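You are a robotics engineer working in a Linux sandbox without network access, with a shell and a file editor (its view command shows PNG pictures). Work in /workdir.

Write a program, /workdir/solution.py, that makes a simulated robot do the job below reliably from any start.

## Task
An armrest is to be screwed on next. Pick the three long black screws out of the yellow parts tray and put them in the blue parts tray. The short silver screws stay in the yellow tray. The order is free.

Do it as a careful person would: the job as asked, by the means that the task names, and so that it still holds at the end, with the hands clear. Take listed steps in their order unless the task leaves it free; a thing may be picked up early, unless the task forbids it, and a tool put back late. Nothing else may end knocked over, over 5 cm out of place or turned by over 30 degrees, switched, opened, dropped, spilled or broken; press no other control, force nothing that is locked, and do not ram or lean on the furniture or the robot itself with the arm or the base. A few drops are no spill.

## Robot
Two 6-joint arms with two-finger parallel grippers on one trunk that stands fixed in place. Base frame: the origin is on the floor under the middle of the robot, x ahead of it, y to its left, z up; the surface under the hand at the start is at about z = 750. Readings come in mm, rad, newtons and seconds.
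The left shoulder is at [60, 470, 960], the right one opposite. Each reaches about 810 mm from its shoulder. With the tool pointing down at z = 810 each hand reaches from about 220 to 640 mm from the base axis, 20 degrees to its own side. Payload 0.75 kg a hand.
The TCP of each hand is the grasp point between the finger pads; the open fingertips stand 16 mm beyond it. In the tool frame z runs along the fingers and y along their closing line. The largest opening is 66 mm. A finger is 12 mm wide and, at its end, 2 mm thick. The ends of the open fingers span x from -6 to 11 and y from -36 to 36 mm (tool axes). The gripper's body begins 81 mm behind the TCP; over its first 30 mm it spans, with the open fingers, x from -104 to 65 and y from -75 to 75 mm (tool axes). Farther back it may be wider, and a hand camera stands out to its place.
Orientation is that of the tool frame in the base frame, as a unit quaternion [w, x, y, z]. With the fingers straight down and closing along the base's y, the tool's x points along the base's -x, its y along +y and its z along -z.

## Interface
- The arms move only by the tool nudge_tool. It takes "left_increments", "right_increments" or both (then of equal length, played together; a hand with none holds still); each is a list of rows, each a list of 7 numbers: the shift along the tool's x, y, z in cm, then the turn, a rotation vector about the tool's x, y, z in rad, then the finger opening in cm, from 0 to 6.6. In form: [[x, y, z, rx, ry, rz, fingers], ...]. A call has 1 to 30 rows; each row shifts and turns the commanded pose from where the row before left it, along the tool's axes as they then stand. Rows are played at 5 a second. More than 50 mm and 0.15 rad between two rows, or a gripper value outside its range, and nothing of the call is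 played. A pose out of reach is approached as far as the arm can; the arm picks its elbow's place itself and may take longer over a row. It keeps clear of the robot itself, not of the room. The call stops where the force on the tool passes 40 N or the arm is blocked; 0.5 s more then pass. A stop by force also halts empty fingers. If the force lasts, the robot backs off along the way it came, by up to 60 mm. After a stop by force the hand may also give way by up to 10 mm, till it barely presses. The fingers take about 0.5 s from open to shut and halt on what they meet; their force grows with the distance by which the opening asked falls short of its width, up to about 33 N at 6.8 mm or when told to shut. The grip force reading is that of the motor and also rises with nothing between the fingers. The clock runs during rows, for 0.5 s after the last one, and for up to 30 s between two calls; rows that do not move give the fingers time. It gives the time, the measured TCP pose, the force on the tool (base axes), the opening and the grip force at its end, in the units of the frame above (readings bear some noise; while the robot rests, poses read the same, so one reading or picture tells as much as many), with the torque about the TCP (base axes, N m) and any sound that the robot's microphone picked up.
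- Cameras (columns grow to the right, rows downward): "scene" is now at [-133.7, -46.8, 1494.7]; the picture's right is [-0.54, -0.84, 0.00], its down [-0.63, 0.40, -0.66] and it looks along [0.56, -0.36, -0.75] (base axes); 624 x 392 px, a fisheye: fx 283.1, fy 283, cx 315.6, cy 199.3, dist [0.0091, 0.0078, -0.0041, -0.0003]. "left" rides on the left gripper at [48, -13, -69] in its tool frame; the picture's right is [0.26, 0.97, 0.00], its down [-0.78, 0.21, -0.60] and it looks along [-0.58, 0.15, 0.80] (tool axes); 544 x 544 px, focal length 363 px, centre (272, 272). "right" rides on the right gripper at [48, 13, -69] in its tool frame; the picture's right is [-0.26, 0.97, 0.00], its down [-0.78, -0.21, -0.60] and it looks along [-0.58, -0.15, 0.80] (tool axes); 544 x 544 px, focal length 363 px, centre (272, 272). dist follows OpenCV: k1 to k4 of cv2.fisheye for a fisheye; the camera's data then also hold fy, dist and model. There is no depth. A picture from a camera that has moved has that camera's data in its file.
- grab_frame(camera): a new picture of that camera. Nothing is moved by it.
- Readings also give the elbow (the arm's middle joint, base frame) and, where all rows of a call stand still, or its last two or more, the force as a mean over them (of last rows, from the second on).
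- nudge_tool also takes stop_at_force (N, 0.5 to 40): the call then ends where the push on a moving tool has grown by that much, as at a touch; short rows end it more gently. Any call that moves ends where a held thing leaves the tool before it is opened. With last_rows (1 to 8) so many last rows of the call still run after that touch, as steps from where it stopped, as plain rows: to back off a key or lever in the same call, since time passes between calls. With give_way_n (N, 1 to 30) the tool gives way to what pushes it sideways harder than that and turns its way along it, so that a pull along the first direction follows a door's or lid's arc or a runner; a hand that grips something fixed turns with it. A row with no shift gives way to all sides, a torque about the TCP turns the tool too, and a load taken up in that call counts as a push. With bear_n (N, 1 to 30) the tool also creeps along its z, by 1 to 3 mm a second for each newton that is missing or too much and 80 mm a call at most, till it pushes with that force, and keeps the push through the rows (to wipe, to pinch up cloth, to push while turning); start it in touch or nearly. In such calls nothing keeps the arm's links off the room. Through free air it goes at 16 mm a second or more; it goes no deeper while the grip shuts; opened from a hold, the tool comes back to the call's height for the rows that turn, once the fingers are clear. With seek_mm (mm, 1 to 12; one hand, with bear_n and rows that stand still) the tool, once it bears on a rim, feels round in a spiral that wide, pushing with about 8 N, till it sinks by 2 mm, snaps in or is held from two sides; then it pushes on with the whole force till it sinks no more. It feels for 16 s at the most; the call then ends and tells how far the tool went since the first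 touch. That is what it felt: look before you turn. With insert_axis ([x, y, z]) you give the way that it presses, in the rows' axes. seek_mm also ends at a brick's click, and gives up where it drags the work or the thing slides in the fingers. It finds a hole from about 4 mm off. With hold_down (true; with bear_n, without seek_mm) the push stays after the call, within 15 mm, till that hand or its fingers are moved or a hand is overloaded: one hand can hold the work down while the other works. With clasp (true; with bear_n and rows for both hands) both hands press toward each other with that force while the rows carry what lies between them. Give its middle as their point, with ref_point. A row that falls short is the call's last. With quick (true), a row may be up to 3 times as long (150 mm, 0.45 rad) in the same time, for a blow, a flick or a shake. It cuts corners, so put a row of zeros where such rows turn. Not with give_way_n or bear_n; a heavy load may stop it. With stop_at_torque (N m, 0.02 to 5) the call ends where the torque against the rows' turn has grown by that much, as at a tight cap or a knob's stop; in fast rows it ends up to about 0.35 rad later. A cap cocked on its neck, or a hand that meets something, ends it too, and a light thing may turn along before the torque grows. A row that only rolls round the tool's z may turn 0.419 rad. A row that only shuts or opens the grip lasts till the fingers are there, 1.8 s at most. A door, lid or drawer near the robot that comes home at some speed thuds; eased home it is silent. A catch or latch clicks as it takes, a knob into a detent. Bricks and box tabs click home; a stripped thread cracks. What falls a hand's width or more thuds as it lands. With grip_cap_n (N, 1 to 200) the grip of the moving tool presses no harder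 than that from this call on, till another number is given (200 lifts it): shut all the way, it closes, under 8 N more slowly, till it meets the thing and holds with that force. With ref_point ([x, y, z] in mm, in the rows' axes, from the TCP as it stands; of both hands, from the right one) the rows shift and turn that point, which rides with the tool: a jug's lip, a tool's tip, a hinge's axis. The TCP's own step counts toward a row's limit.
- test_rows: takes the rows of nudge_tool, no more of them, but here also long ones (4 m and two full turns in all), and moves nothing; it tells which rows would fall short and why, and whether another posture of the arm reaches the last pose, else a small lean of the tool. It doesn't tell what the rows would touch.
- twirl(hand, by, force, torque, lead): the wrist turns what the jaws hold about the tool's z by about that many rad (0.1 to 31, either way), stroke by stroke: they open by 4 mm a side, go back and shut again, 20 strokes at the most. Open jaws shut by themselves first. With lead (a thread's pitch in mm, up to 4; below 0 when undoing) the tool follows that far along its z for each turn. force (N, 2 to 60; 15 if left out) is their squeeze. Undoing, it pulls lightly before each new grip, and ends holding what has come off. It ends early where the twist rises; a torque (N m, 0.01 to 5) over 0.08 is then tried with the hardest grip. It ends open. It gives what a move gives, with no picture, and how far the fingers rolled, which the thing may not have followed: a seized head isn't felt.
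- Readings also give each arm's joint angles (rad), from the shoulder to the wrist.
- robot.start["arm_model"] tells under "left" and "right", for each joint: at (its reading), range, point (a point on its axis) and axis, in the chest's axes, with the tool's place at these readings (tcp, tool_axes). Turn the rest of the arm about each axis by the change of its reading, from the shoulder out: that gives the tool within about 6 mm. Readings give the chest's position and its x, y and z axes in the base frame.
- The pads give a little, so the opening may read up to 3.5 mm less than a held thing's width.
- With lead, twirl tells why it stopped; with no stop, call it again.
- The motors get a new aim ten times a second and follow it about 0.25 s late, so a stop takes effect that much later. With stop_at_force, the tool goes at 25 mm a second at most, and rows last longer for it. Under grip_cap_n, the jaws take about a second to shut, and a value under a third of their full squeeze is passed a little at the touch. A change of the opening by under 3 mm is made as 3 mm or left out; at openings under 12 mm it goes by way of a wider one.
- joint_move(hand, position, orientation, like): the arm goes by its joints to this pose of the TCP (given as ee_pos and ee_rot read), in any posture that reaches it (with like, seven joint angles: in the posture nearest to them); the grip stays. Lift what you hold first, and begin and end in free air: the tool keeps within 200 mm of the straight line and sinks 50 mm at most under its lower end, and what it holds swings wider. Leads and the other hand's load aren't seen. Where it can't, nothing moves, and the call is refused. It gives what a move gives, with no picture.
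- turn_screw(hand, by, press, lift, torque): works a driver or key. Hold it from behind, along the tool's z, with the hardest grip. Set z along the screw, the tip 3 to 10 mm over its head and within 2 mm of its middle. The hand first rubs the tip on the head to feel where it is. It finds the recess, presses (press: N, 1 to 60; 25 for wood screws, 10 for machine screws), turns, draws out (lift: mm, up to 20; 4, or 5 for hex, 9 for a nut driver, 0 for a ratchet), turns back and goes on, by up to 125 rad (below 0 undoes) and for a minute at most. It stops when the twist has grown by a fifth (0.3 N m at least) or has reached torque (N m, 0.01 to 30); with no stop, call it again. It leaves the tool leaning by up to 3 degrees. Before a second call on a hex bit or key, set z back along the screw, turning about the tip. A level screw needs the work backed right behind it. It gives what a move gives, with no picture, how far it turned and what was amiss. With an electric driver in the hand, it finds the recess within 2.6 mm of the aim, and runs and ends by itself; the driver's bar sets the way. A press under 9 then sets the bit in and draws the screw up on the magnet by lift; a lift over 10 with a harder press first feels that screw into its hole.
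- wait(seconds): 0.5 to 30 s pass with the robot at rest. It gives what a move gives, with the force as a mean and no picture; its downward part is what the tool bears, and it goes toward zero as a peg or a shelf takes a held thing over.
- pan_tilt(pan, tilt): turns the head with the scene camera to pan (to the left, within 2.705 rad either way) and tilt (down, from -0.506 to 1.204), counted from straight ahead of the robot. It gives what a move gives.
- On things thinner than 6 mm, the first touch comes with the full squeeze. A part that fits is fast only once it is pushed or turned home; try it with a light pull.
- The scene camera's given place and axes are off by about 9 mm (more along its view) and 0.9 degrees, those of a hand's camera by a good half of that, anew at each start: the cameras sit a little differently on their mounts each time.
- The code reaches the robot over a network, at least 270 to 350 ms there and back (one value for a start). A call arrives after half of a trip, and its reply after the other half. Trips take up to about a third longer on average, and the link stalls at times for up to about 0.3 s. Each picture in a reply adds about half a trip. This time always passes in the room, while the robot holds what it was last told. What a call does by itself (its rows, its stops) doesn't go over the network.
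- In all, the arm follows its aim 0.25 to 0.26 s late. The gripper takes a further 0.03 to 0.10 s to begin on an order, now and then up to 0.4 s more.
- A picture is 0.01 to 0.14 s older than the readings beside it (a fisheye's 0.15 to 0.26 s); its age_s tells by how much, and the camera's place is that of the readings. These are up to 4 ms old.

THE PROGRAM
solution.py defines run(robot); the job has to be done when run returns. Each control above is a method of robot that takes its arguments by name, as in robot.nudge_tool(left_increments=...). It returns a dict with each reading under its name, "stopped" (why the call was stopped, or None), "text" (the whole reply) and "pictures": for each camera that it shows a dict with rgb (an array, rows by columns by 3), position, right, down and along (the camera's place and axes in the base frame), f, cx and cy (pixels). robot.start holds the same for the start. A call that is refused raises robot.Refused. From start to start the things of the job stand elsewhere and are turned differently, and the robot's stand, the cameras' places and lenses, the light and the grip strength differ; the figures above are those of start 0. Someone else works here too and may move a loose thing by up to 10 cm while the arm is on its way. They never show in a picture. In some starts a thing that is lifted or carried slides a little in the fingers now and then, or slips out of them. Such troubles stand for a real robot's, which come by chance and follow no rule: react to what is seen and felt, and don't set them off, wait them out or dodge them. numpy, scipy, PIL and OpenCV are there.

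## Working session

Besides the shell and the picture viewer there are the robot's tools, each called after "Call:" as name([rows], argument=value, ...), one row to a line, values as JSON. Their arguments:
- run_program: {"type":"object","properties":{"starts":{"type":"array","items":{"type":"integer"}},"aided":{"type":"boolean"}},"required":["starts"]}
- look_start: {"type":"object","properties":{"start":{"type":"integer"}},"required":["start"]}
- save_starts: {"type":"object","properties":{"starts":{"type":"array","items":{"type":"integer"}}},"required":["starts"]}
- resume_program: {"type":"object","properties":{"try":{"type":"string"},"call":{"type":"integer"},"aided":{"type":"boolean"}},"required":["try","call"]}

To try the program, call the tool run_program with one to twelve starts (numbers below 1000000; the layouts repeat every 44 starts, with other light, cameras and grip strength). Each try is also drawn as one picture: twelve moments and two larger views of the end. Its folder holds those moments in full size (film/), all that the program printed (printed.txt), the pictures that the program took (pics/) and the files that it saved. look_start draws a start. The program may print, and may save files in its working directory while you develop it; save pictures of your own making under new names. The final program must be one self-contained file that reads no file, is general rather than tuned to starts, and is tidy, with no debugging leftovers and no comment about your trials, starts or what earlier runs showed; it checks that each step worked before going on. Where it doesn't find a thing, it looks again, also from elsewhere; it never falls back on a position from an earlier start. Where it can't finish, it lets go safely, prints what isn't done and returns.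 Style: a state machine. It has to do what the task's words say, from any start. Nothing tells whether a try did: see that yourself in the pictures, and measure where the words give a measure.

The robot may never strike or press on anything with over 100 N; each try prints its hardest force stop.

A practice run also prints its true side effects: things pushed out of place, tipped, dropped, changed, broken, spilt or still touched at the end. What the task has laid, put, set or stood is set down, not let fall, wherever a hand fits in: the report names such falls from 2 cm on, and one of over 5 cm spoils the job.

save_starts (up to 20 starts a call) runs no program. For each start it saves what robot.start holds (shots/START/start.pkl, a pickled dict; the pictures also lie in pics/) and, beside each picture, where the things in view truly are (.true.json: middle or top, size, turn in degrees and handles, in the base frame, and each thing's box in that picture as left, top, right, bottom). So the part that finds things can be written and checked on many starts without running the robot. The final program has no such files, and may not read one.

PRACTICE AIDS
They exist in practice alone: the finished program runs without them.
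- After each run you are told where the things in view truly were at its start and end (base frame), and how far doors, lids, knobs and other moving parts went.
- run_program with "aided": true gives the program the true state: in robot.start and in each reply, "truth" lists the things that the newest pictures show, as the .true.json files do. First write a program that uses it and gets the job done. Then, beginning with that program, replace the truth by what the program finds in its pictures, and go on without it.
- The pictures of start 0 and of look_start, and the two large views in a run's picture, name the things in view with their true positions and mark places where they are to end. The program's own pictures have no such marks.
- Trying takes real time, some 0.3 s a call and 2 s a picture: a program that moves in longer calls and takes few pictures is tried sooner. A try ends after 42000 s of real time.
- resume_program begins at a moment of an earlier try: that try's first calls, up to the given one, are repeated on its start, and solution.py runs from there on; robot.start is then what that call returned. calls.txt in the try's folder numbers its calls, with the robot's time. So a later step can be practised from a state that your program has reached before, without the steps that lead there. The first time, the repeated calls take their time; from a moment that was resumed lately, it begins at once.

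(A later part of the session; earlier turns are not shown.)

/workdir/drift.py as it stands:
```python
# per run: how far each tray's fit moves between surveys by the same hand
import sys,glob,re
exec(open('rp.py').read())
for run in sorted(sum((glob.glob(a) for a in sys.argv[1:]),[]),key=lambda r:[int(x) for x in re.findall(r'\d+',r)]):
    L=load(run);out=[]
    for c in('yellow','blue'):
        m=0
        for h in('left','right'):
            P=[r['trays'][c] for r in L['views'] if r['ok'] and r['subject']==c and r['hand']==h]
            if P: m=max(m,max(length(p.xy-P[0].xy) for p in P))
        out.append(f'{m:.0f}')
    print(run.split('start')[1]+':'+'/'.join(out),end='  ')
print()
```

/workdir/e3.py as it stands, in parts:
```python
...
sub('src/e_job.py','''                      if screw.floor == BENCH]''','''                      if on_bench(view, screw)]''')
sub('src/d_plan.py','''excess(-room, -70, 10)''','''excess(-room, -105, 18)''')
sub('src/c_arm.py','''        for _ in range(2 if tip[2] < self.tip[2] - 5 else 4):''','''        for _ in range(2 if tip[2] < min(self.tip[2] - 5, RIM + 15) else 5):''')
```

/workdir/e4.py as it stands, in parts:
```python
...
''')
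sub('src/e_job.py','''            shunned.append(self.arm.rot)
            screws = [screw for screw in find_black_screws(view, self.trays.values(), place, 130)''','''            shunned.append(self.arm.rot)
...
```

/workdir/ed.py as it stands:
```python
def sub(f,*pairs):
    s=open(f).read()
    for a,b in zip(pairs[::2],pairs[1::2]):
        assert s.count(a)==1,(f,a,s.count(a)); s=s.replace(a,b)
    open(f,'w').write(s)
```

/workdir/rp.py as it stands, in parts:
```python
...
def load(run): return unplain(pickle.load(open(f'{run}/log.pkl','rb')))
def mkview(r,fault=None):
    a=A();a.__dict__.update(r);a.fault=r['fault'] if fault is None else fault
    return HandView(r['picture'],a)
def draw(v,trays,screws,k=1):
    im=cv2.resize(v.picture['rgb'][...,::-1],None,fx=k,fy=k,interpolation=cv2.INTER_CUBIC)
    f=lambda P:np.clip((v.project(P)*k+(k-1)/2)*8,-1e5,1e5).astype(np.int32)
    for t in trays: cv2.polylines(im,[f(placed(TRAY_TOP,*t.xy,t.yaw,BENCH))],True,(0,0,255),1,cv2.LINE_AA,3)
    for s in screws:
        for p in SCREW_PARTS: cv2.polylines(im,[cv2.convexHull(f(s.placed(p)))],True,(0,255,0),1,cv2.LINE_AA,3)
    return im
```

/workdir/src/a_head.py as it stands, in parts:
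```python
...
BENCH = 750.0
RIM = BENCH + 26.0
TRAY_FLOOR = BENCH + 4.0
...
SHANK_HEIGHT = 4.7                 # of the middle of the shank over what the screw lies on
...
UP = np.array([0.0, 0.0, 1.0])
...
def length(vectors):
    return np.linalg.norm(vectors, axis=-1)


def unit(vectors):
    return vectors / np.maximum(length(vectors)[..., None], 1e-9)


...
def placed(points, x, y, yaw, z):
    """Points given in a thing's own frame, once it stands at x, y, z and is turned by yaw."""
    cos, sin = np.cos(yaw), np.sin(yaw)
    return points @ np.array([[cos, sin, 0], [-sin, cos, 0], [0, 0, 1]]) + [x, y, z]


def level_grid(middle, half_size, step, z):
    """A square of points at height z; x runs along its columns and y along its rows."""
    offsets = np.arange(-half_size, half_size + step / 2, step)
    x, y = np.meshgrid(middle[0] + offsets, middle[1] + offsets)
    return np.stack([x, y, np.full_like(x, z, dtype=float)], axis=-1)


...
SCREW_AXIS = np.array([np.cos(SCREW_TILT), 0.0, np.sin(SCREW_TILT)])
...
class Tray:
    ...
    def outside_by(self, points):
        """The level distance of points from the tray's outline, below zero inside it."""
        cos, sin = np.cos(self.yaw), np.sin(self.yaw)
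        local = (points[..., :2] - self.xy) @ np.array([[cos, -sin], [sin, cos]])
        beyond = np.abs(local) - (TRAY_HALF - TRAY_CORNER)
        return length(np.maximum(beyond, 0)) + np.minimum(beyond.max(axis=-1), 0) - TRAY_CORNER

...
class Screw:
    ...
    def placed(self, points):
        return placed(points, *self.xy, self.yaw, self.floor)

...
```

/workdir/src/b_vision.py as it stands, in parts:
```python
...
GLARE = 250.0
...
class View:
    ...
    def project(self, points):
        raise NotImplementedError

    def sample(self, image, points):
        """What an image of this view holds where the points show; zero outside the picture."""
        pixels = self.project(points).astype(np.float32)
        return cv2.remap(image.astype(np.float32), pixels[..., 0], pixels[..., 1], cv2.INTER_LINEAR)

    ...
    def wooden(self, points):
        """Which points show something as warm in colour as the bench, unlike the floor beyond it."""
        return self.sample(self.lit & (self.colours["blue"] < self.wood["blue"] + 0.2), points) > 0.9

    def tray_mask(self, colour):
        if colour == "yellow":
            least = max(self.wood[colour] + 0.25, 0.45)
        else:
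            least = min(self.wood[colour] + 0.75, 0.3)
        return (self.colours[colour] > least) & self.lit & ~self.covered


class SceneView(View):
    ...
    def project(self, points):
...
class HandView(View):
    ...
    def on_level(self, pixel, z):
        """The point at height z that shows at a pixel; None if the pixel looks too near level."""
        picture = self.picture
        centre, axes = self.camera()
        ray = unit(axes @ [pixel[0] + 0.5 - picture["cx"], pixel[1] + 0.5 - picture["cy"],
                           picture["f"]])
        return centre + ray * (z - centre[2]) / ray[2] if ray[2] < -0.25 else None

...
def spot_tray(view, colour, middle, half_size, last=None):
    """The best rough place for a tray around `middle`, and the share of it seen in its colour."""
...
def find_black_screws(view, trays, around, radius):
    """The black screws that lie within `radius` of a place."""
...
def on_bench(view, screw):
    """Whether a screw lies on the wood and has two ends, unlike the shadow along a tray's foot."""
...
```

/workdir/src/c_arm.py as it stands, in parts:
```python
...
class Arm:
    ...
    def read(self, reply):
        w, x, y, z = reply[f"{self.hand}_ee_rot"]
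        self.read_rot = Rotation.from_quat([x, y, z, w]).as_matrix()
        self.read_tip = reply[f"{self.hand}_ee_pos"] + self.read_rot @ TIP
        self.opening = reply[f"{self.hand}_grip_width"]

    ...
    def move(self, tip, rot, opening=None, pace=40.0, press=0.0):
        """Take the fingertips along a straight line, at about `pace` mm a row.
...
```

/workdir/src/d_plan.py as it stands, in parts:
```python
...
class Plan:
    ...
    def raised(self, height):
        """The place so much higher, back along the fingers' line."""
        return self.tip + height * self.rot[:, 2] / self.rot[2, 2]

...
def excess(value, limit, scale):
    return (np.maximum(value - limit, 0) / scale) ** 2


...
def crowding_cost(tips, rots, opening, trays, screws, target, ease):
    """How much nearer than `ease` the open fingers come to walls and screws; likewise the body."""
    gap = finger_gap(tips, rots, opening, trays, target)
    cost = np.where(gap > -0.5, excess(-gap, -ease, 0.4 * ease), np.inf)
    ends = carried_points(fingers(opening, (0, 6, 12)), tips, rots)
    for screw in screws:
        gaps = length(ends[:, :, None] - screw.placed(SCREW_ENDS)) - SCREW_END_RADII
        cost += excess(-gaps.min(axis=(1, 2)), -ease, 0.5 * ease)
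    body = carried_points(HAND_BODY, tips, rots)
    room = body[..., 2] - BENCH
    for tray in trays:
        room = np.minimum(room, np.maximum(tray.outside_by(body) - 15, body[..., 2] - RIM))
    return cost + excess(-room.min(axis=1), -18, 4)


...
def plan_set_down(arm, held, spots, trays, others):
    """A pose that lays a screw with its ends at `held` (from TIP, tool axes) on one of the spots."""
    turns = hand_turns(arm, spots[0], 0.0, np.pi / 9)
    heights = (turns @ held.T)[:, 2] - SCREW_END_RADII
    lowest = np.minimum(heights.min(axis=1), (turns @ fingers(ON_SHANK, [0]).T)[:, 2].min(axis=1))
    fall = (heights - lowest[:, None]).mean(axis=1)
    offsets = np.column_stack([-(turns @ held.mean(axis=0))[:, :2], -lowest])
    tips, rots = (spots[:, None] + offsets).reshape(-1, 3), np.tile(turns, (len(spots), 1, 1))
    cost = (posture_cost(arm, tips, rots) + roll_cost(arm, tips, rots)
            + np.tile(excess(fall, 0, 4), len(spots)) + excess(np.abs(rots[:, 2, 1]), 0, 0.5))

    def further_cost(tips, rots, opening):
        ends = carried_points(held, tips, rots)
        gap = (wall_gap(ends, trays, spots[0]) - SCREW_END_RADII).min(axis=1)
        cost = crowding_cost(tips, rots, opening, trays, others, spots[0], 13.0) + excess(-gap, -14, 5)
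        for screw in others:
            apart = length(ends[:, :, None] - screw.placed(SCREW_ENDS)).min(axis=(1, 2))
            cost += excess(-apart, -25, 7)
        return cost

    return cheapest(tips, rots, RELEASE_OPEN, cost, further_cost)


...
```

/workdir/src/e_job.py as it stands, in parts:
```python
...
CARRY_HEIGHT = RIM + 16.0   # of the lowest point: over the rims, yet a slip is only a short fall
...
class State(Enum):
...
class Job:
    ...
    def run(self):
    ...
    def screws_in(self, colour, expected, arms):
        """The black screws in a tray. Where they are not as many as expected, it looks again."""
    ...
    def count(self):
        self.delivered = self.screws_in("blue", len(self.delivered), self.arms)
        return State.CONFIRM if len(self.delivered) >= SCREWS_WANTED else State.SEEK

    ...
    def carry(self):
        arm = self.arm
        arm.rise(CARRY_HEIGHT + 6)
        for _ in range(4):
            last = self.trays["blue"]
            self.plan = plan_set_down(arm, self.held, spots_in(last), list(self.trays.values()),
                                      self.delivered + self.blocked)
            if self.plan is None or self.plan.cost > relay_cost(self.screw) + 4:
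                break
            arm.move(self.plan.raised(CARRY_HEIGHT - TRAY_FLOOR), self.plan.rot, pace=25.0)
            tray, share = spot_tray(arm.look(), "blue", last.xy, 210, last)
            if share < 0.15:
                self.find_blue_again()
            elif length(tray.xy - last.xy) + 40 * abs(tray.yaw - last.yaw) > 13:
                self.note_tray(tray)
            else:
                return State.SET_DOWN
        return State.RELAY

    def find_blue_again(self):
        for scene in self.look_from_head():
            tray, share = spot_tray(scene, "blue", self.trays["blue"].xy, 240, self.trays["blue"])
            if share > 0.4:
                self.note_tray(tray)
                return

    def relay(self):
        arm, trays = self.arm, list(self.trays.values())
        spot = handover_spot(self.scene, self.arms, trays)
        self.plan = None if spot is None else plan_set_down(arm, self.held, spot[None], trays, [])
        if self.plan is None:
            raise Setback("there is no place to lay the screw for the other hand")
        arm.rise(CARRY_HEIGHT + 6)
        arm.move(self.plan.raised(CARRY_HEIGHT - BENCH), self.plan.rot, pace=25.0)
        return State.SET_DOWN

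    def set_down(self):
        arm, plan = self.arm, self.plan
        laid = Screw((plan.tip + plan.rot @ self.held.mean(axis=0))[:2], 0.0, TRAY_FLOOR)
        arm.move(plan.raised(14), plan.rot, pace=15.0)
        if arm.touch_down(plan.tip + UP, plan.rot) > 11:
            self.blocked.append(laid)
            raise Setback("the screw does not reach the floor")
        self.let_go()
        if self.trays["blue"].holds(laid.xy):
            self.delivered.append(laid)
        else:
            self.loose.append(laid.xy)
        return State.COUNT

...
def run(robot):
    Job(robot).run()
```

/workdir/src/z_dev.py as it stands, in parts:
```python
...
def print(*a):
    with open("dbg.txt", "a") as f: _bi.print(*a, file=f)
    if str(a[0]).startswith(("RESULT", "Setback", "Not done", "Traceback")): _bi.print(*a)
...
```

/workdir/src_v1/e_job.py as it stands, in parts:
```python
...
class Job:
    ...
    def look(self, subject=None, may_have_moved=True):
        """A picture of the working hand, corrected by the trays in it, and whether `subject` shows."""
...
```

```bash
cd /workdir && grep -v "^      option" runs/016_start501/dbg.txt | cut -c1-190 | head -210; ls runs/016_start501
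```

```text
== locate left t=0 
   mv z1005 D384 err(r,t,z) [-1. -1.  1.] rot 1.0 lag15 F[12 -5  4]
   mv z1005 D384 err(r,t,z) [-1.6  0.4  1.7] rot 0.6 lag12 F[12  5  5]
      spot yellow [562.  24.] -45 share 0.95 
      spot blue [ 418. -171.] 20 share 0.94 
== count left t=6 
   mv z864 D558 err(r,t,z) [0.3 0.9 3.8] rot 0.2 lag-2 F[-11  23   0]
   camera [ 0.7 -1.2 -1.4]
   look#0
      fit blue [ 414.6 -160.5] 20.3 tilt [-1.5  1.5] dz 1.2
      screws
== seek left t=14 
   mv z869 D558 err(r,t,z) [ 1.9  0.2 -1.2] rot 0.3 lag-2 F[-18  18  -1]
   look#1
      fit yellow [561.3  32.5] -46.2 tilt [-2.7  1.5] dz 1.2
      screws [567.1  40.7] 41 [514.9  48.2] -5 [546.6  79.8] -53
      silver [574.   -4.5] [602.   20.5]
   mv z1005 D384 err(r,t,z) [-3.1 -1.  -0.8] rot 1.1 lag9 F[12 -4  1]
   mv z876 D460 err(r,t,z) [-0.1  0.2  4.2] rot 0.7 lag-2 F[-11 -11   1]
   camera [-3.5 -2.1  4.1]
   look#2
      fit blue [ 419.  -160.1] 13.0 tilt [-4.9 -2.1] dz 0.7
      screws
   mv z873 D571 err(r,t,z) [ 0.4  0.4 -1. ] rot 0.5 lag-2 F[-17 -19   0]
   look#3
      fit yellow [565.8  23.4] -52.6 tilt [-4.9 -4.7] dz -1.5
      screws [556.3  72. ] -59 [572.3  31. ] 34 [521.6  44.2] -13
      silver [572.6 -14.4] [603.8   5.1]
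== approach right t=37 cost 5.7 tip [569.9  29.3 758.2] lean 40 side 6 D 584 roll -2.6 open 16 s -3 askew -1 gap 6
   mv z822 D535 err(r,t,z) [ 0.5 -1.5 -0.7] rot 0.4 lag44 F[15 18 -7]
   mv z796 D554 err(r,t,z) [-0.2 -0.6 -0.2] rot 0.5 lag-2 F[-16 -18   4]
   look#4
      track [ 1.7 -2.5] 1
   mv z772 D571 err(r,t,z) [ 0.4  1.  -0.2] rot 0.2 lag-2 F[-20 -21   5]
   look#5
      track [-0.   3.4] -2
   mv z758 D587 err(r,t,z) [ 0.3 -0.1 -2.5] rot 0.2 lag-9 F[-13 -14   6] TOUCH
   early -1.0 bias 0.0
   look#6
      track [-1.1  2. ] 1
   OFFSET [ 1.2 -2.2 -2.3]
== grasp right t=62 
   grip 0.0 -> 4.3 sway -5.0 z 755.5 F[-20 -23   7]
== carry right t=65 
   mv z798 D589 err(r,t,z) [-0.4  1.4  0.1] rot 0.3 lag48 F[-2 -1 -9]
   mv z797 D338 err(r,t,z) [ 0.7  0.2 -0.5] rot 0.7 lag31 F[11  8 -8]
   look#7
      spot blue [ 428.  -172.1] 13 share 0.46 off 15 0
   mv z797 D354 err(r,t,z) [ 1.2 -0.1  1.9] rot 0.5 lag-2 F[-10  -6   5]
   look#8
      spot blue [ 428.  -169.1] 13 share 0.53 off 3 0
== set_down right t=86 cost 1.5 tip [ 438.1 -151.6  759.4] lean 32 side 1 D 378 roll -2.9 open 18 s -211 askew 7 gap 13
   mv z773 D368 err(r,t,z) [ 0.8 -0.3 -0. ] rot 0.5 lag-2 F[-8 -7  8]
   mv z760 D378 err(r,t,z) [ 1.3 -0.6 -1.4] rot 0.5 lag-12 F[-10  -8   8] TOUCH
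   grip 14.0 -> 14.0 sway 0.0 z 758.4 F[-4 -4  8]
   mv z821 D380 err(r,t,z) [-0.9 -0.4 -2.6] rot 0.7 lag36 F[ -1  -1 -10]
== count right t=95 
   mv z883 D476 err(r,t,z) [-0.1 -0.6 -0.8] rot 0.4 lag-2 F[-11  -7   0]
   look#9
      fit blue [ 422.3 -151.8] 12.9 tilt [-4.9 -3.5] dz -1.7
      screws [ 439.1 -135.3] 44
== seek right t=111 
   mv z880 D565 err(r,t,z) [ 0.  -0.1 -2.1] rot 0.3 lag-2 F[-19 -18   0]
   look#10
      fit yellow [569.7  27.4] -51.8 tilt [-5.3 -5.4] dz -2.0
      screws [559.   76.7] -59 [524.5  48.2] -12
      silver [578.1  -9.5] [608.4  10.7]
   mv z1005 D384 err(r,t,z) [-0.8 -0.1 -0.9] rot 0.4 lag18 F[14  4  1]
   mv z863 D560 err(r,t,z) [0.1 0.6 2.3] rot 0.3 lag-2 F[-11  24  -1]
   look#11
      fit blue [ 416.9 -158.1] 20.1 tilt [-1.3  1.6] dz 0.7
      screws [ 431.8 -139.9] 52
   mv z869 D561 err(r,t,z) [-1.1 -2.  -0.7] rot 0.4 lag-2 F[-18  17  -2]
   look#12
      fit yellow [561.5  32.7] -46.0 tilt [-2.7  1.4] dz 1.4
      screws [514.6  48.7] -6 [546.2  80.5] -53
      silver [573.   -2.9] [600.6  22.9]
== approach left t=136 cost 5.8 tip [553.4  71.8 757.4] lean 20 side 8 D 569 roll -0.1 open 23 s 11 askew -10 gap 7
   mv z821 D551 err(r,t,z) [-0.3  0.7 -2.1] rot 0.3 lag-2 F[-6  5  2]
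   mv z795 D558 err(r,t,z) [ 1.6 -0.5  1.3] rot 0.1 lag-2 F[-17  16   4]
   look#13
      track [1.2 1.3] 1
   mv z771 D565 err(r,t,z) [ 1.1 -1.   1.4] rot 0.3 lag-2 F[-18  16   4]
   look#14
      track [-0. -0.] 1
   mv z757 D570 err(r,t,z) [1.  1.  2.2] rot 0.5 lag-10 F[-8  5  8] TOUCH
   early 3.7 bias 2.2
   look#15
      track [-0.8  0.6] -0
   OFFSET [ 1.9 -1.2 -1. ]
== grasp left t=153 
   grip 0.0 -> 10.9 sway -5.5 z 756.0 F[ 7 -7  8]
== carry left t=161 
   mv z798 D571 err(r,t,z) [ 0.4 -0.6  1.4] rot 0.6 lag38 F[ 3 -3 -8]
   mv z803 D545 err(r,t,z) [-1.2 -0.1 -1.2] rot 0.3 lag-2 F[-9 19  5]
   look#16
      spot blue [ 413.9 -152.1] 20 share 0.72 off 7 0
== set_down left t=168 cost 5.1 tip [ 396.7 -157.5  764.6] lean 40 side 6 D 577 roll 0.1 open 18 s 94 askew 17 gap 9
   mv z779 D565 err(r,t,z) [ 0.1  0.9 -0.5] rot 0.4 lag-2 F[-14  24   4]
   mv z766 D577 err(r,t,z) [ 0.1 -0.1 -3. ] rot 0.1 lag-9 F[-3  7  5] TOUCH
   grip 17.9 -> 17.9 sway 0.0 z 762.4 F[-4  8  6]
   mv z821 D578 err(r,t,z) [ 0.3 -0.1  0.4] rot 0.5 lag41 F[ 0  1 -9]
== count left t=176 
   mv z870 D557 err(r,t,z) [-1.7  1.1 -0.8] rot 0.4 lag35 F[ 14 -26  -3]
   look#17
      fit blue [ 415.8 -157.6] 19.9 tilt [-1.1  2. ] dz 1.7
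      screws [ 430.3 -139.7] 52 [ 397.5 -144.3] -88
== seek left t=185 
   mv z875 D545 err(r,t,z) [-3.2 -0.3 -0. ] rot 0.7 lag-18 F[-16  14   0]
   look#18
      fit yellow [564.4  33.7] -47.3 tilt [-2.3  1.3] dz 0.3
      screws [517.   49.2] -7
      silver [576.4  -3. ] [604.3  20.2]
== approach left t=189 cost 7.3 tip [527.8  47.3 757.2] lean 16 side -9 D 579 roll -0.2 open 23 s 11 askew 19 gap 2
   mv z821 D566 err(r,t,z) [ 0.1 -0.4 -1.6] rot 0.8 lag-2 F[-20  17   1]
   mv z795 D570 err(r,t,z) [ 0.1  0.3 -0.5] rot 0.3 lag-2 F[-18  16   1]
   look#19
      track [-1.5  4.4] -3
   mv z771 D573 err(r,t,z) [ 0.7 -0.9  1.1] rot 0.1 lag-2 F[-20  16   3]
   look#20
      track [-0.6  0.6] 0
   mv z757 D575 err(r,t,z) [-0.1 -0.8 -3.3] rot 0.2 lag-10 F[-21  19   4] TOUCH
   early -1.8 bias 1.9
   look#21
      track [-0.7 -0. ] 0
   OFFSET [-0.4 -0.3 -3.4]
== grasp left t=207 
   grip 0.0 -> 10.9 sway 5.7 z 753.5 F[-20  17   4]
== carry left t=216 
   mv z798 D576 err(r,t,z) [-0.8 -0.   2.2] rot 0.3 lag33 F[ 0  0 -9]
   mv z804 D533 err(r,t,z) [-2.3 -0.5 -1.8] rot 0.6 lag-2 F[-9 15  6]
   look#22
      spot blue [ 409.8 -145.6] 20 share 0.70 off 13 0
   mv z803 D534 err(r,t,z) [-1.9 -0.7 -2.1] rot 0.5 lag39 F[ 0  2 -9]
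   look#23
      spot blue [ 409.8 -145.6] 20 share 0.52 off 0 0
== set_down left t=224 cost 6.9 tip [ 370.3 -148.8  764.9] lean 40 side -7 D 565 roll 0.5 open 18 s -106 askew 58 gap 6
   mv z779 D553 err(r,t,z) [-0.3  0.2  1.7] rot 0.4 lag-2 F[-12  21   5]
   mv z766 D565 err(r,t,z) [4.4 1.3 9.6] rot 1.1 lag-9 F[-11  20  10] TOUCH
Setback: the screw does not reach the floor.
== carry left t=230 
   mv z798 D566 err(r,t,z) [-0.6 -0.1  0.5] rot 0.0 lag42 F[ 3 -4 -8]
   mv z803 D540 err(r,t,z) [-0.5  0.6 -2. ] rot 0.4 lag47 F[ 14 -22  -8]
   look#24
      spot blue [ 418.8 -157.6] 30 share 0.73 off 15 10
   mv z804 D540 err(r,t,z) [-0.7 -0.7  1.5] rot 0.4 lag45 F[ 10 -16  -6]
   look#25
      spot blue [ 421.8 -157.6] 25 share 0.69 off 3 -5
== set_down left t=238 cost 10.1 tip [ 378.9 -168.1  766. ] lean 44 side -7 D 575 roll 0.6 open 18 s -94 askew 58 gap 7
   mv z780 D562 err(r,t,z) [-0.2  0.3 -1.5] rot 0.3 lag-2 F[-14  22   5]
   mv z767 D575 err(r,t,z) [3.6 0.8 8. ] rot 0.9 lag-9 F[-13  21  10] TOUCH
   grip 17.9 -> 18.3 sway 0.0 z 772.3 F[-6 10  9]
   mv z821 D578 err(r,t,z) [ 0.2 -0.3  0.2] rot 0.2 lag45 F[ 0  2 -9]
== count left t=247 
   mv z870 D557 err(r,t,z) [-1.8  0.2 -1.2] rot 0.3 lag41 F[ 15 -26  -3]
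   look#26
      fit blue FAILED
      spot blue [ 436.8 -175.6] 45 share 0.90 off 25 15
      fit blue [ 436.2 -175.1] 45.5 tilt [-1.7  2.4] dz 0.6
      screws [ 437.6 -150.8] 88 [ 411.6 -171. ] -71
   mv z852 D556 err(r,t,z) [-0.5 -0.3  1.5] rot 0.2 lag40 F[ 11 -22  -4]
   look#27
      fit blue [ 436.7 -174.9] 45.4 tilt [-1.2  2.1] dz 1.5
      screws [ 412.5 -170.5] -72 [ 438.4 -150.4] 88
== seek left t=272 
   mv z869 D548 err(r,t,z) [-1.4 -1.3  4. ] rot 0.6 lag-11 F[-14  14   0]
   look#28
      fit yellow [564.8  33.6] -46.5 tilt [-2.3  1.1] dz 0.6
      screws
      silver [576.8  -2.3] [604.7  22.5]
   mv z873 D545 err(r,t,z) [-1.8  0.3  0.8] rot 0.6 lag34 F[ 20 -18  -2]
   look#29
      fit yellow [564.7  34.8] -46.8 tilt [-2.2  0.9] dz 0.5
      screws
      silver [576.5  -2. ] [605.1  21.7]
== search left t=291 
   mv z873 D554 err(r,t,z) [-2.3  0.5 -2. ] rot 0.2 lag-2 F[-13  18   0]
   look#30
      spot blue [ 439.7 -174.9] 45 share 0.79 off 3 0
      screws [ 439.5 -147.7] 88
   mv z867 D566 err(r,t,z) [-0.7 -1.  -1.1] rot 0.2 lag-2 F[-19  14   2]
   look#31
      spot yellow [564.7  34.8] -47 share 0.95 off 0 0
      screws
   mv z876 D558 err(r,t,z) [ 0.6 -1.2  1.4] rot 0.8 lag42 F[ 17 -12  -4]
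   look#32
      spot yellow [564.7  40.8] -47 share 0.78 off 6 0
      screws
   mv z877 D538 err(r,t,z) [ 1.5 -0.7  1.8] rot 0.5 lag43 F[ 19 -14  -4]
   look#33
      spot yellow [564.7  34.8] -47 share 0.97 off 6 0
      screws
   mv z877 D539 err(r,t,z) [ 1.4 -0.5  2.1] rot 0.3 lag-2 F[-10  11   2]
   look#34
      spot yellow [564.7  31.8] -47 share 0.13 off 3 0
      screws
   mv z873 D552 err(r,t,z) [1.  0.7 1.4] rot 0.3 lag-2 F[-8  9  2]
   look#35
      spot yellow [564.7  31.8] -47 share 0.30 off 3 0
      screws [ 435.7 -146.7] 68
   mv z863 D563 err(r,t,z) [-1.7 -0.3 -2. ] rot 0.8 lag-2 F[-17  16   3]
   look#36
      spot yellow [564.7  31.8] -47 share 0.49 off 0 0
      screws
   mv z1005 D384 err(r,t,z) [-0.8 -0.8 -1.4] rot 0.9 lag15 F[11 -5  3]
   mv z880 D544 err(r,t,z) [ 1.5 -0.1 -0.1] rot 0.6 lag-2 F[-21 -13  -3]
   look#37
      spot blue [ 445.7 -162.9] 40 share 0.77 off 13 -5
      screws [ 449.5 -138.1] 81 [ 422.  -154.3] -78
   mv z880 D539 err(r,t,z) [-0.7  0.7  1.2] rot 0.2 lag38 F[20 17  1]
calls.txt
dbg.txt
film
film.png
log.pkl
ov0.jpg
ov1.jpg
ov2.jpg
pics
printed.txt
solution.py
```

View /workdir/runs/016_start501/ov0.jpg

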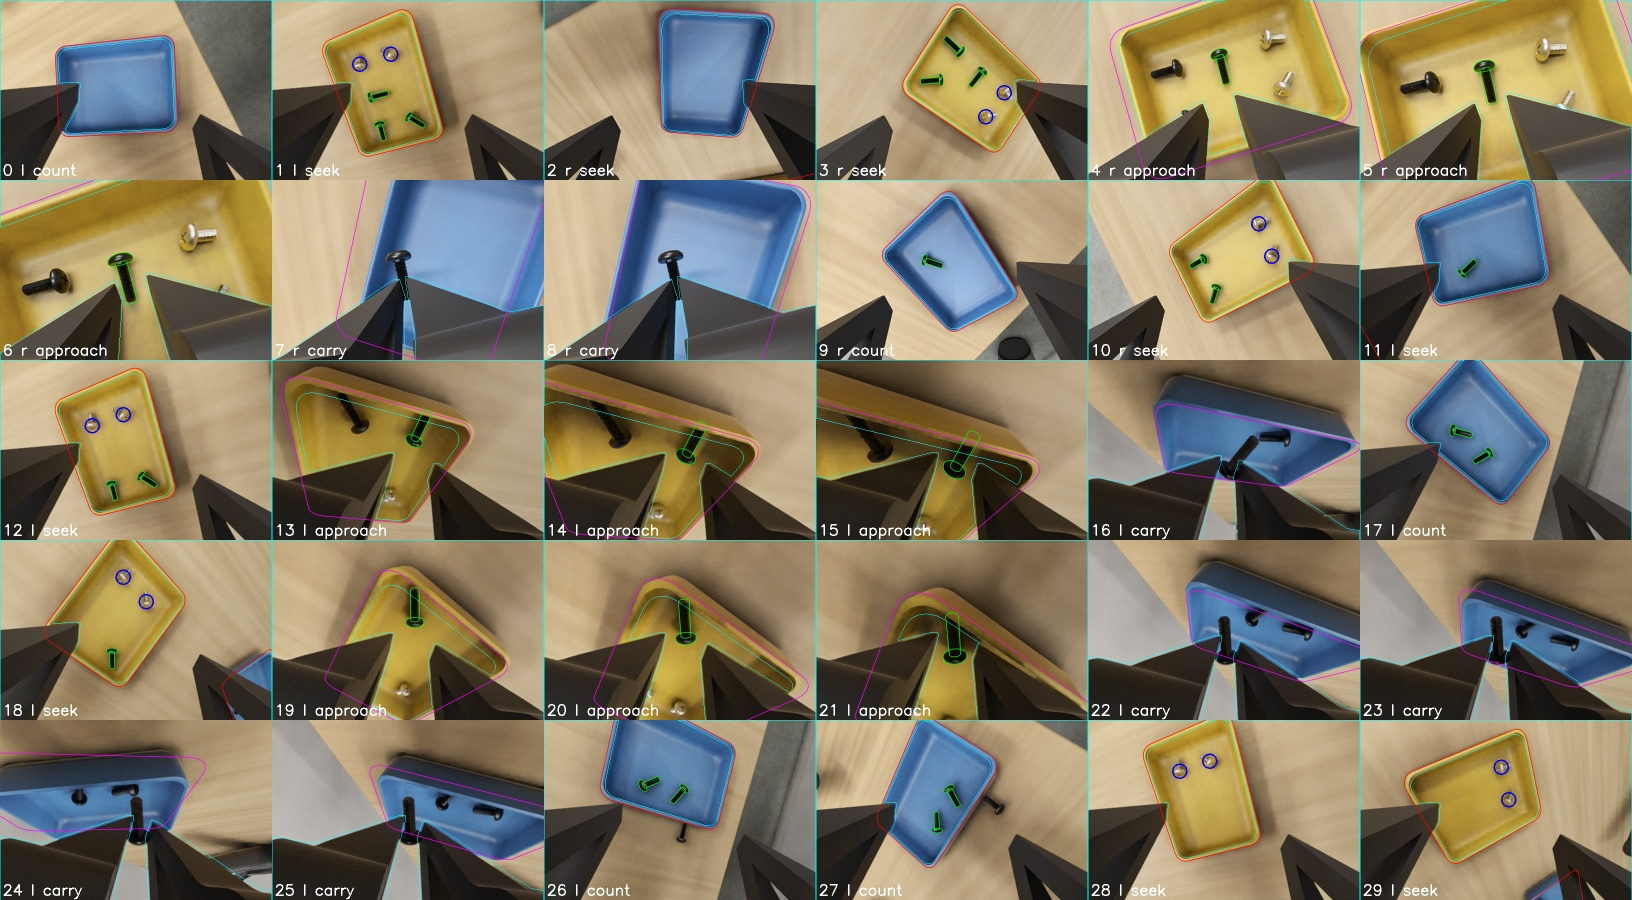

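View /workdir/runs/016_start501/ov1.jpg

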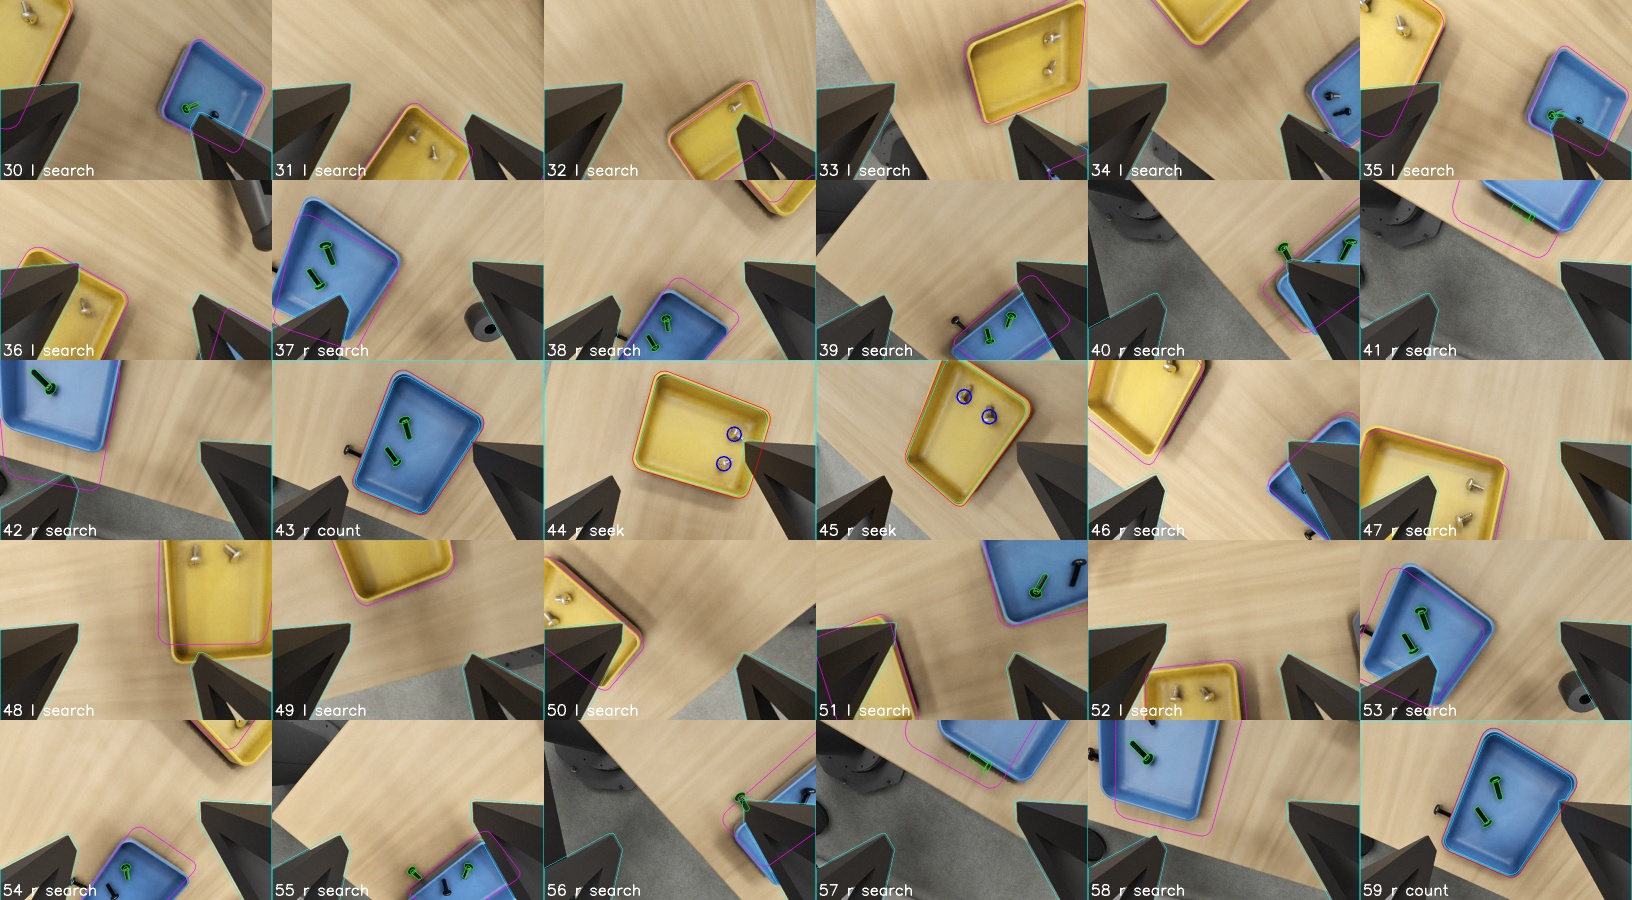

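```bash
cd /workdir && cat rp.py sv.py; grep -v "^      option\|   mv " runs/016_start501/dbg.txt | cut -c1-150 | sed -n '/look#37/,/look#48/p'; python drift.py 'runs/016_*'
```

```text
# offline replay helpers
import sys,pickle,time,json,glob
exec(''.join(open(f'src/{f}.py').read() for f in('a_head','b_vision','c_arm','d_plan')))
np.set_printoptions(linewidth=200,suppress=True,precision=2)
class A: pass
def unplain(x):
    if isinstance(x,tuple) and len(x)==2 and x[0] in('Tray','Screw'): return globals()[x[0]](**x[1])
    if isinstance(x,dict): return {k:unplain(v) for k,v in x.items()}
    if isinstance(x,list): return [unplain(v) for v in x]
    return x
def load(run): return unplain(pickle.load(open(f'{run}/log.pkl','rb')))
def mkview(r,fault=None):
    a=A();a.__dict__.update(r);a.fault=r['fault'] if fault is None else fault
    return HandView(r['picture'],a)
def draw(v,trays,screws,k=1):
    im=cv2.resize(v.picture['rgb'][...,::-1],None,fx=k,fy=k,interpolation=cv2.INTER_CUBIC)
    f=lambda P:np.clip((v.project(P)*k+(k-1)/2)*8,-1e5,1e5).astype(np.int32)
    for t in trays: cv2.polylines(im,[f(placed(TRAY_TOP,*t.xy,t.yaw,BENCH))],True,(0,0,255),1,cv2.LINE_AA,3)
    for s in screws:
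        for p in SCREW_PARTS: cv2.polylines(im,[cv2.convexHull(f(s.placed(p)))],True,(0,255,0),1,cv2.LINE_AA,3)
    return im
exec(open('rp.py').read())
ims=[]
for a in sys.argv[1:]:
    run,idx=a.split(':');L=load('runs/'+run)
    for i in map(int,idx.split(',')):
        r=L['views'][i];ims.append(draw(mkview(r),r['trays'].values(),r['screws'])[:400])
while len(ims)%3: ims.append(ims[0]*0)
cv2.imwrite('a.png',np.vstack([np.hstack(ims[i:i+3]) for i in range(0,len(ims),3)]))
   look#37
      spot blue [ 445.7 -162.9] 40 share 0.77 off 13 -5
      screws [ 449.5 -138.1] 81 [ 422.  -154.3] -78
   look#38
      spot blue [ 430.7 -174.9] 40 share 0.97 off 19 0
      screws [ 433.5 -148.8] 82 [ 405.3 -166.2] -79
   look#39
      spot blue [ 424.7 -198.9] 40 share 0.87 off 25 0
      screws [ 433.6 -169.3] 82 [ 404.3 -187.6] -79
   look#40
      spot blue [ 439.7 -201.9] 40 share 0.18 off 15 0
      screws [ 449.4 -176.9] 82 [ 380.6 -174. ] 125
   look#41
      spot blue [ 457.7 -189.9] 40 share 0.20 off 34 0
      screws [ 405.9 -229.2] -54
   look#42
      spot blue [ 460.7 -168.9] 35 share 0.51 off 47 -5
      screws [ 436.5 -161.3] -80
Setback: a black screw is nowhere to be seen.
== count right t=343 
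   look#43
      fit blue [ 437.2 -170.7] 38.2 tilt [-3.6 -3.3] dz -2.1
      screws [ 441.4 -146.5] 81 [ 413.  -163.1] -79
== seek right t=347 
   look#44
      fit yellow [570.7  23.6] -52.6 tilt [-5.2 -5.1] dz -1.3
      screws
      silver [579.5 -13.1] [609.6   7.2]
   look#45
      fit yellow [577.3  25.6] -52.0 tilt [-7.6 -6.9] dz 0.8
      screws
      silver [587.5 -10.7] [616.5   9.4]
== search right t=366 
   look#46
      spot blue [ 434.2 -167.7] 38 share 0.21 off 4 0
      screws
   look#47
      spot yellow [580.3  28.6] -52 share 0.42 off 4 0
      screws
   look#48
500:6/2  501:12/26  502:5/3  503:7/4  504:2/1  505:5/10  506:7/4  507:3/6  508:6/4  509:10/3  510:8/4  511:6/4  
```

```bash
cd /workdir && cat > t19.py <<'E'
exec(open('rp.py').read())
from multiprocessing import Pool
old_spot=spot_tray
def new_spot(view, colour, middle, half_size, last=None):
    step = 3.0
    grid, mask = level_grid(middle, half_size, step, RIM - 2), view.tray_mask(colour)
    coloured = view.sample(mask, grid)
    other = view.sample(view.lit & ~view.covered & ~mask & (view.value < GLARE), grid)
    window = level_grid([0, 0], 108, step, 0)
    rays = window + [*middle, RIM - 2] - view.centre
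    behind = window + np.multiply.outer([0, 11, 22], rays / np.maximum(-rays[..., 2:],10))
    best = None
    for yaw in np.arange(-90, 90, 5) * np.pi / 180 + (last.yaw if last else 0):
        outside = Tray(colour, np.zeros(2), yaw).outside_by(behind).min(axis=0)
        body = (outside < 0) / np.count_nonzero(outside < 0)
        halo = ((outside > 6) & (outside < 30)) / np.count_nonzero(outside < 0)
        seen, bare, spilt = (cv2.filter2D(image, -1, kernel, borderType=cv2.BORDER_CONSTANT)
                             for image, kernel in ((coloured, body), (other, body), (coloured, halo)))
        score = seen - 0.5 * bare - 0.5 * spilt
        if last:
            score -= 0.0003 * np.linalg.norm(grid[..., :2] - last.xy, axis=-1)
            score -= 0.04 * abs(yaw - last.yaw)
        cell = np.unravel_index(score.argmax(), score.shape)
        if best is None or score[cell] > best[0]:
            best = score[cell], Tray(colour, grid[cell][:2], yaw), float(seen[cell])
    return best[1:]
def one(run):
    cv2.setNumThreads(1)
    L=load(run);out=[];prev=None
    for i,r in enumerate(L['views']):
        if r['state']=='carry' and prev!='carry':
            v=mkview(r);last=r['before'][0]['blue']
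            ray=np.append(last.xy,RIM)-v.centre
            a,sa=old_spot(v,'blue',last.xy,210,last);b,sb=new_spot(v,'blue',last.xy,210,last)
            u=unit(ray[:2])
            out.append((run[5:],i,np.degrees(np.arccos(-unit(ray)[2])),length(a.xy-last.xy),(a.xy-last.xy)@u,np.degrees(a.yaw-last.yaw),sa,length(b.xy-last.xy),(b.xy-last.xy)@u,np.degrees(b.yaw-last.yaw),sb))
        prev=r['state']
    return out
if __name__=='__main__':
    with Pool(8) as p: R=sum(p.map(one,sorted(glob.glob('runs/01[2346]_*'))),[])
    pickle.dump(R,open('t19.pkl','wb'))
    A_=np.array([r[2:] for r in R])
    for lo,hi in((0,20),(20,35),(35,50),(50,90)):
        m=(A_[:,0]>=lo)&(A_[:,0]<hi)
        print(lo,hi,m.sum(),'old',A_[m,1].mean().round(1),A_[m,1].max().round(1),'along',A_[m,2].mean().round(1),'new',A_[m,5].mean().round(1),A_[m,5].max().round(1),'along',A_[m,6].mean().round(1),'share',A_[m,8].min().round(2))
    for r in R:
        if max(r[3]+.7*abs(r[5]),r[7]+.7*abs(r[9]))>13: print(r[0],r[1],np.round(r[2:],1))
E
nproc; time python t19.py
```

```text
2
0 20 29 old 4.3 17.5 along 0.6 new 4.3 17.5 along 0.6 share 0.39
20 35 55 old 2.8 12.0 along -1.3 new 2.9 12.0 along -0.9 share 0.35
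35 50 36 old 2.9 8.5 along 0.3 new 3.8 9.5 along 2.3 share 0.37
50 90 24 old 5.9 15.0 along -1.9 new 8.5 23.4 along 7.4 share 0.49
012_start14 6 [61.8 12.7  1.   0.   0.7 15.  11.4  0.   0.6]
012_start17 7 [18.6 17.5 -4.9  0.   0.5 17.5 -4.9  0.   0.5]
012_start23 5 [62.2  9.   5.3  5.   0.8 23.4 22.7  0.   0.7]
013_start29 5 [55.9  9.   3.8 -5.   0.7 10.8  9.3  5.   0.7]
013_start29 17 [60.7 15.   4.6  5.   0.6 16.2 10.3  0.   0.6]
016_start501 7 [13.8 15.   1.5  0.   0.5 15.   1.5  0.   0.5]
016_start501 22 [ 67.4  13.4 -13.3   0.    0.7   9.    7.4   0.    0.6]
real	0m28.320s
user	0m54.599s
sys	0m1.094s
```

```bash
cd /workdir && cat ed.py && python - <<'E'
from ed import sub
sub('src/d_plan.py',
'''    """How much nearer than `ease` the open fingers come to walls and screws; likewise the body."""''',
'''    """How much nearer than `ease` the open fingers come to walls; likewise for screws and the body."""''',
'''        cost += excess(-gaps.min(axis=(1, 2)), -ease, 0.5 * ease)''',
'''        cost += excess(-gaps.min(axis=(1, 2)), -6, 3)''',
'''            + np.tile(excess(fall, 0, 4), len(spots)) + excess(np.abs(rots[:, 2, 1]), 0, 0.5))
''',
'''            + np.tile(excess(fall, 0, 6), len(spots)) + excess(np.abs(rots[:, 2, 1]), 0, 0.5)
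            + excess(np.arccos((rots[:, 2] @ unit(arm.camera_place)).clip(-1, 1)), 0.7, 0.4))
''',
'''        cost = crowding_cost(tips, rots, opening, trays, others, spots[0], 13.0) + excess(-gap, -14, 5)
''',
'''        cost = crowding_cost(tips, rots, opening, trays, others, spots[0], 18.0) + excess(-gap, -18, 6)
''',
'''            cost += excess(-apart, -25, 7)''',
'''            cost += excess(-apart, -23, 8)''')
sub('src/e_job.py',
'''            arm.move(self.plan.raised(CARRY_HEIGHT - TRAY_FLOOR), self.plan.rot, pace=25.0)
            tray, share = spot_tray(arm.look(), "blue", last.xy, 210, last)
            if share < 0.15:
                self.find_blue_again()
            elif length(tray.xy - last.xy) + 40 * abs(tray.yaw - last.yaw) > 13:
''',
'''            arm.move(self.plan.tip + (CARRY_HEIGHT - TRAY_FLOOR) * UP, self.plan.rot, pace=25.0)
            view = arm.look()
            tray, share = spot_tray(view, "blue", last.xy, 210, last)
            steepness = unit(view.centre - [*last.xy, RIM])[2]      # a flat view tells less
            if share < 0.15:
                self.find_blue_again()
            elif steepness * (length(tray.xy - last.xy) + 40 * abs(tray.yaw - last.yaw)) > 11:
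''',
'''        arm.move(self.plan.raised(CARRY_HEIGHT - BENCH), self.plan.rot, pace=25.0)''',
'''        arm.move(self.plan.tip + (CARRY_HEIGHT - BENCH) * UP, self.plan.rot, pace=25.0)''',
'''        arm.move(plan.raised(14), plan.rot, pace=15.0)''',
'''        arm.move(plan.tip + 14 * UP, plan.rot, pace=15.0)''',
'''        self.delivered = self.screws_in("blue", len(self.delivered), self.arms)
        return State.CONFIRM if''',
'''        expected = self.delivered
        self.delivered = self.screws_in("blue", len(expected), self.arms)
        if len(self.delivered) < len(expected):
            self.loose.append(expected[-1].xy)
        return State.CONFIRM if''')
E
cat > t20.py <<'E'
exec(open('rp.py').read())
def feats(view,screw):
    stretches = np.add.outer([-18.5, 0.0, 22.5], np.linspace(-3.5, 3.5, 8))
    line = screw.placed(SHANK_HEIGHT * UP + stretches[..., None] * SCREW_AXIS)
    before, own, beyond = np.median(view.sample(view.value, line), axis=1) + 4
    flanks=screw.placed(np.array([[[u,side*v,0] for u in range(-4,16,2) for v in (10,12,14)] for side in(-1,1)],float))
    return np.round([before/own,beyond/own,*view.wooden(flanks).mean(axis=1),view.wooden(level_grid(screw.xy, 24, 3, BENCH)).mean()],2)
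ims=[]
for run in ['runs/016_start501']+glob.glob('runs/014_start53')+glob.glob('runs/015_*'):
    L=load(run)
    for i,r in enumerate(L['views']):
        if r['state'] not in('search','seek','count'): continue
        if r['state']!='search' and r['subject'] and '501' not in run: continue
        if r['state']=='search' and i>66: continue
        v=mkview(r);trays=dict(r['trays'])
        c=v.on_level([272,150],BENCH)
        if not r['ok']:
            for k,last in list(trays.items()):
                if last.outside_by(c)<100:
                    t,s=spot_tray(v,k,last.xy,210,last)
                    if s>.2: trays[k]=t
        for s in find_black_screws(v,trays.values(),c[:2],140):
            if s.floor==BENCH:
                print(len(ims),run[5:],i,s.xy.round(),on_bench(v,s),feats(v,s))
                p=v.project(np.append(s.xy,BENCH+4)).astype(int);im=np.pad(draw(v,[],[s]),((60,60),(60,60),(0,0)))[p[1]:p[1]+120,p[0]:p[0]+120].copy()
                cv2.putText(im,str(len(ims)),(2,16),0,.55,(0,0,255),2);ims.append(im)
while len(ims)%10: ims.append(ims[0]*0)
cv2.imwrite('a.png',np.vstack([np.hstack(ims[i:i+10]) for i in range(0,len(ims),10)]))
E
time python t20.py
```

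```text
def sub(f,*pairs):
    s=open(f).read()
    for a,b in zip(pairs[::2],pairs[1::2]):
        assert s.count(a)==1,(f,a,s.count(a)); s=s.replace(a,b)
    open(f,'w').write(s)
0 016_start501 26 [ 372. -158.] True [ 8.05 10.01  1.    1.    0.68]
1 016_start501 27 [ 373. -157.] True [5.58 5.77 1.   1.   0.72]
2 016_start501 40 [ 381. -174.] False [1.17 4.87 1.   1.   0.83]
3 016_start501 43 [ 376. -145.] True [ 8.56 13.4   1.    1.    0.57]
4 016_start501 54 [ 368. -155.] True [7.08 3.19 1.   0.67 0.52]
5 016_start501 55 [ 367. -177.] False [1.62 4.9  1.   1.   0.8 ]
6 016_start501 58 [ 395. -142.] False [6.29 0.18 0.   0.37 0.19]
7 016_start501 59 [ 377. -145.] True [ 9.12 13.29  0.9   1.    0.56]
8 014_start53 7 [327. -36.] True [6.04 4.94 1.   1.   0.84]
9 014_start53 10 [250.   7.] False [2.24 1.87 0.   0.   0.  ]
10 014_start53 10 [329. -39.] True [ 9.36 11.1   1.    1.    0.9 ]
11 014_start53 14 [326. -42.] True [10.64 11.69  1.    1.    0.84]
12 014_start53 30 [326. -41.] True [10.01 10.33  1.    1.    0.89]
13 014_start53 33 [327. -39.] True [ 8.53 10.13  1.    1.    0.88]
14 014_start53 47 [328. -38.] True [13.27 14.64  1.    1.    0.91]
15 014_start53 50 [252.   8.] False [1.99 1.72 0.   0.   0.  ]
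16 014_start53 50 [329. -38.] True [10.9  11.67  1.    1.    0.89]
17 014_start53 54 [329. -42.] True [8.16 8.29 1.   1.   0.83]
18 015_start46 9 [530. -76.] False [2.83 1.93 1.   1.   0.87]
19 015_start46 10 [538. -75.] False [1.86 2.71 1.   0.6  0.85]
20 015_start46 17 [532. -85.] True [11.99 10.28  1.    1.    0.79]
21 015_start46 28 [503. -50.] True [12.92 11.82  1.    1.    0.91]
22 015_start46 28 [529. -82.] True [6.15 5.15 1.   1.   0.85]
23 015_start46 43 [530. -75.] True [9.39 8.55 1.   1.   0.83]
24 015_start46 45 [525. -82.] True [11.76 10.02  1.    1.    0.85]
25 015_start47 7 [428.  -3.] True [6.75 4.56 1.   1.   0.92]
26 015_start47 10 [428.  -1.] True [10.41  8.3   1.    1.    0.95]
27 015_start47 16 [423. -40.] True [13.   10.96  1.    1.    0.95]
28 015_start47 36 [422.  -4.] True [13.05 15.96  1.    1.    0.92]
29 015_start47 39 [422.  -1.] True [10.08 10.85  1.    1.    0.94]
30 015_start54 13 [587. 158.] True [10.99  9.6   1.    1.    0.93]
31 015_start54 19 [521.  98.] True [10.58 11.94  1.    1.    0.94]
real	0m28.768s
user	0m28.671s
sys	0m0.284s
```

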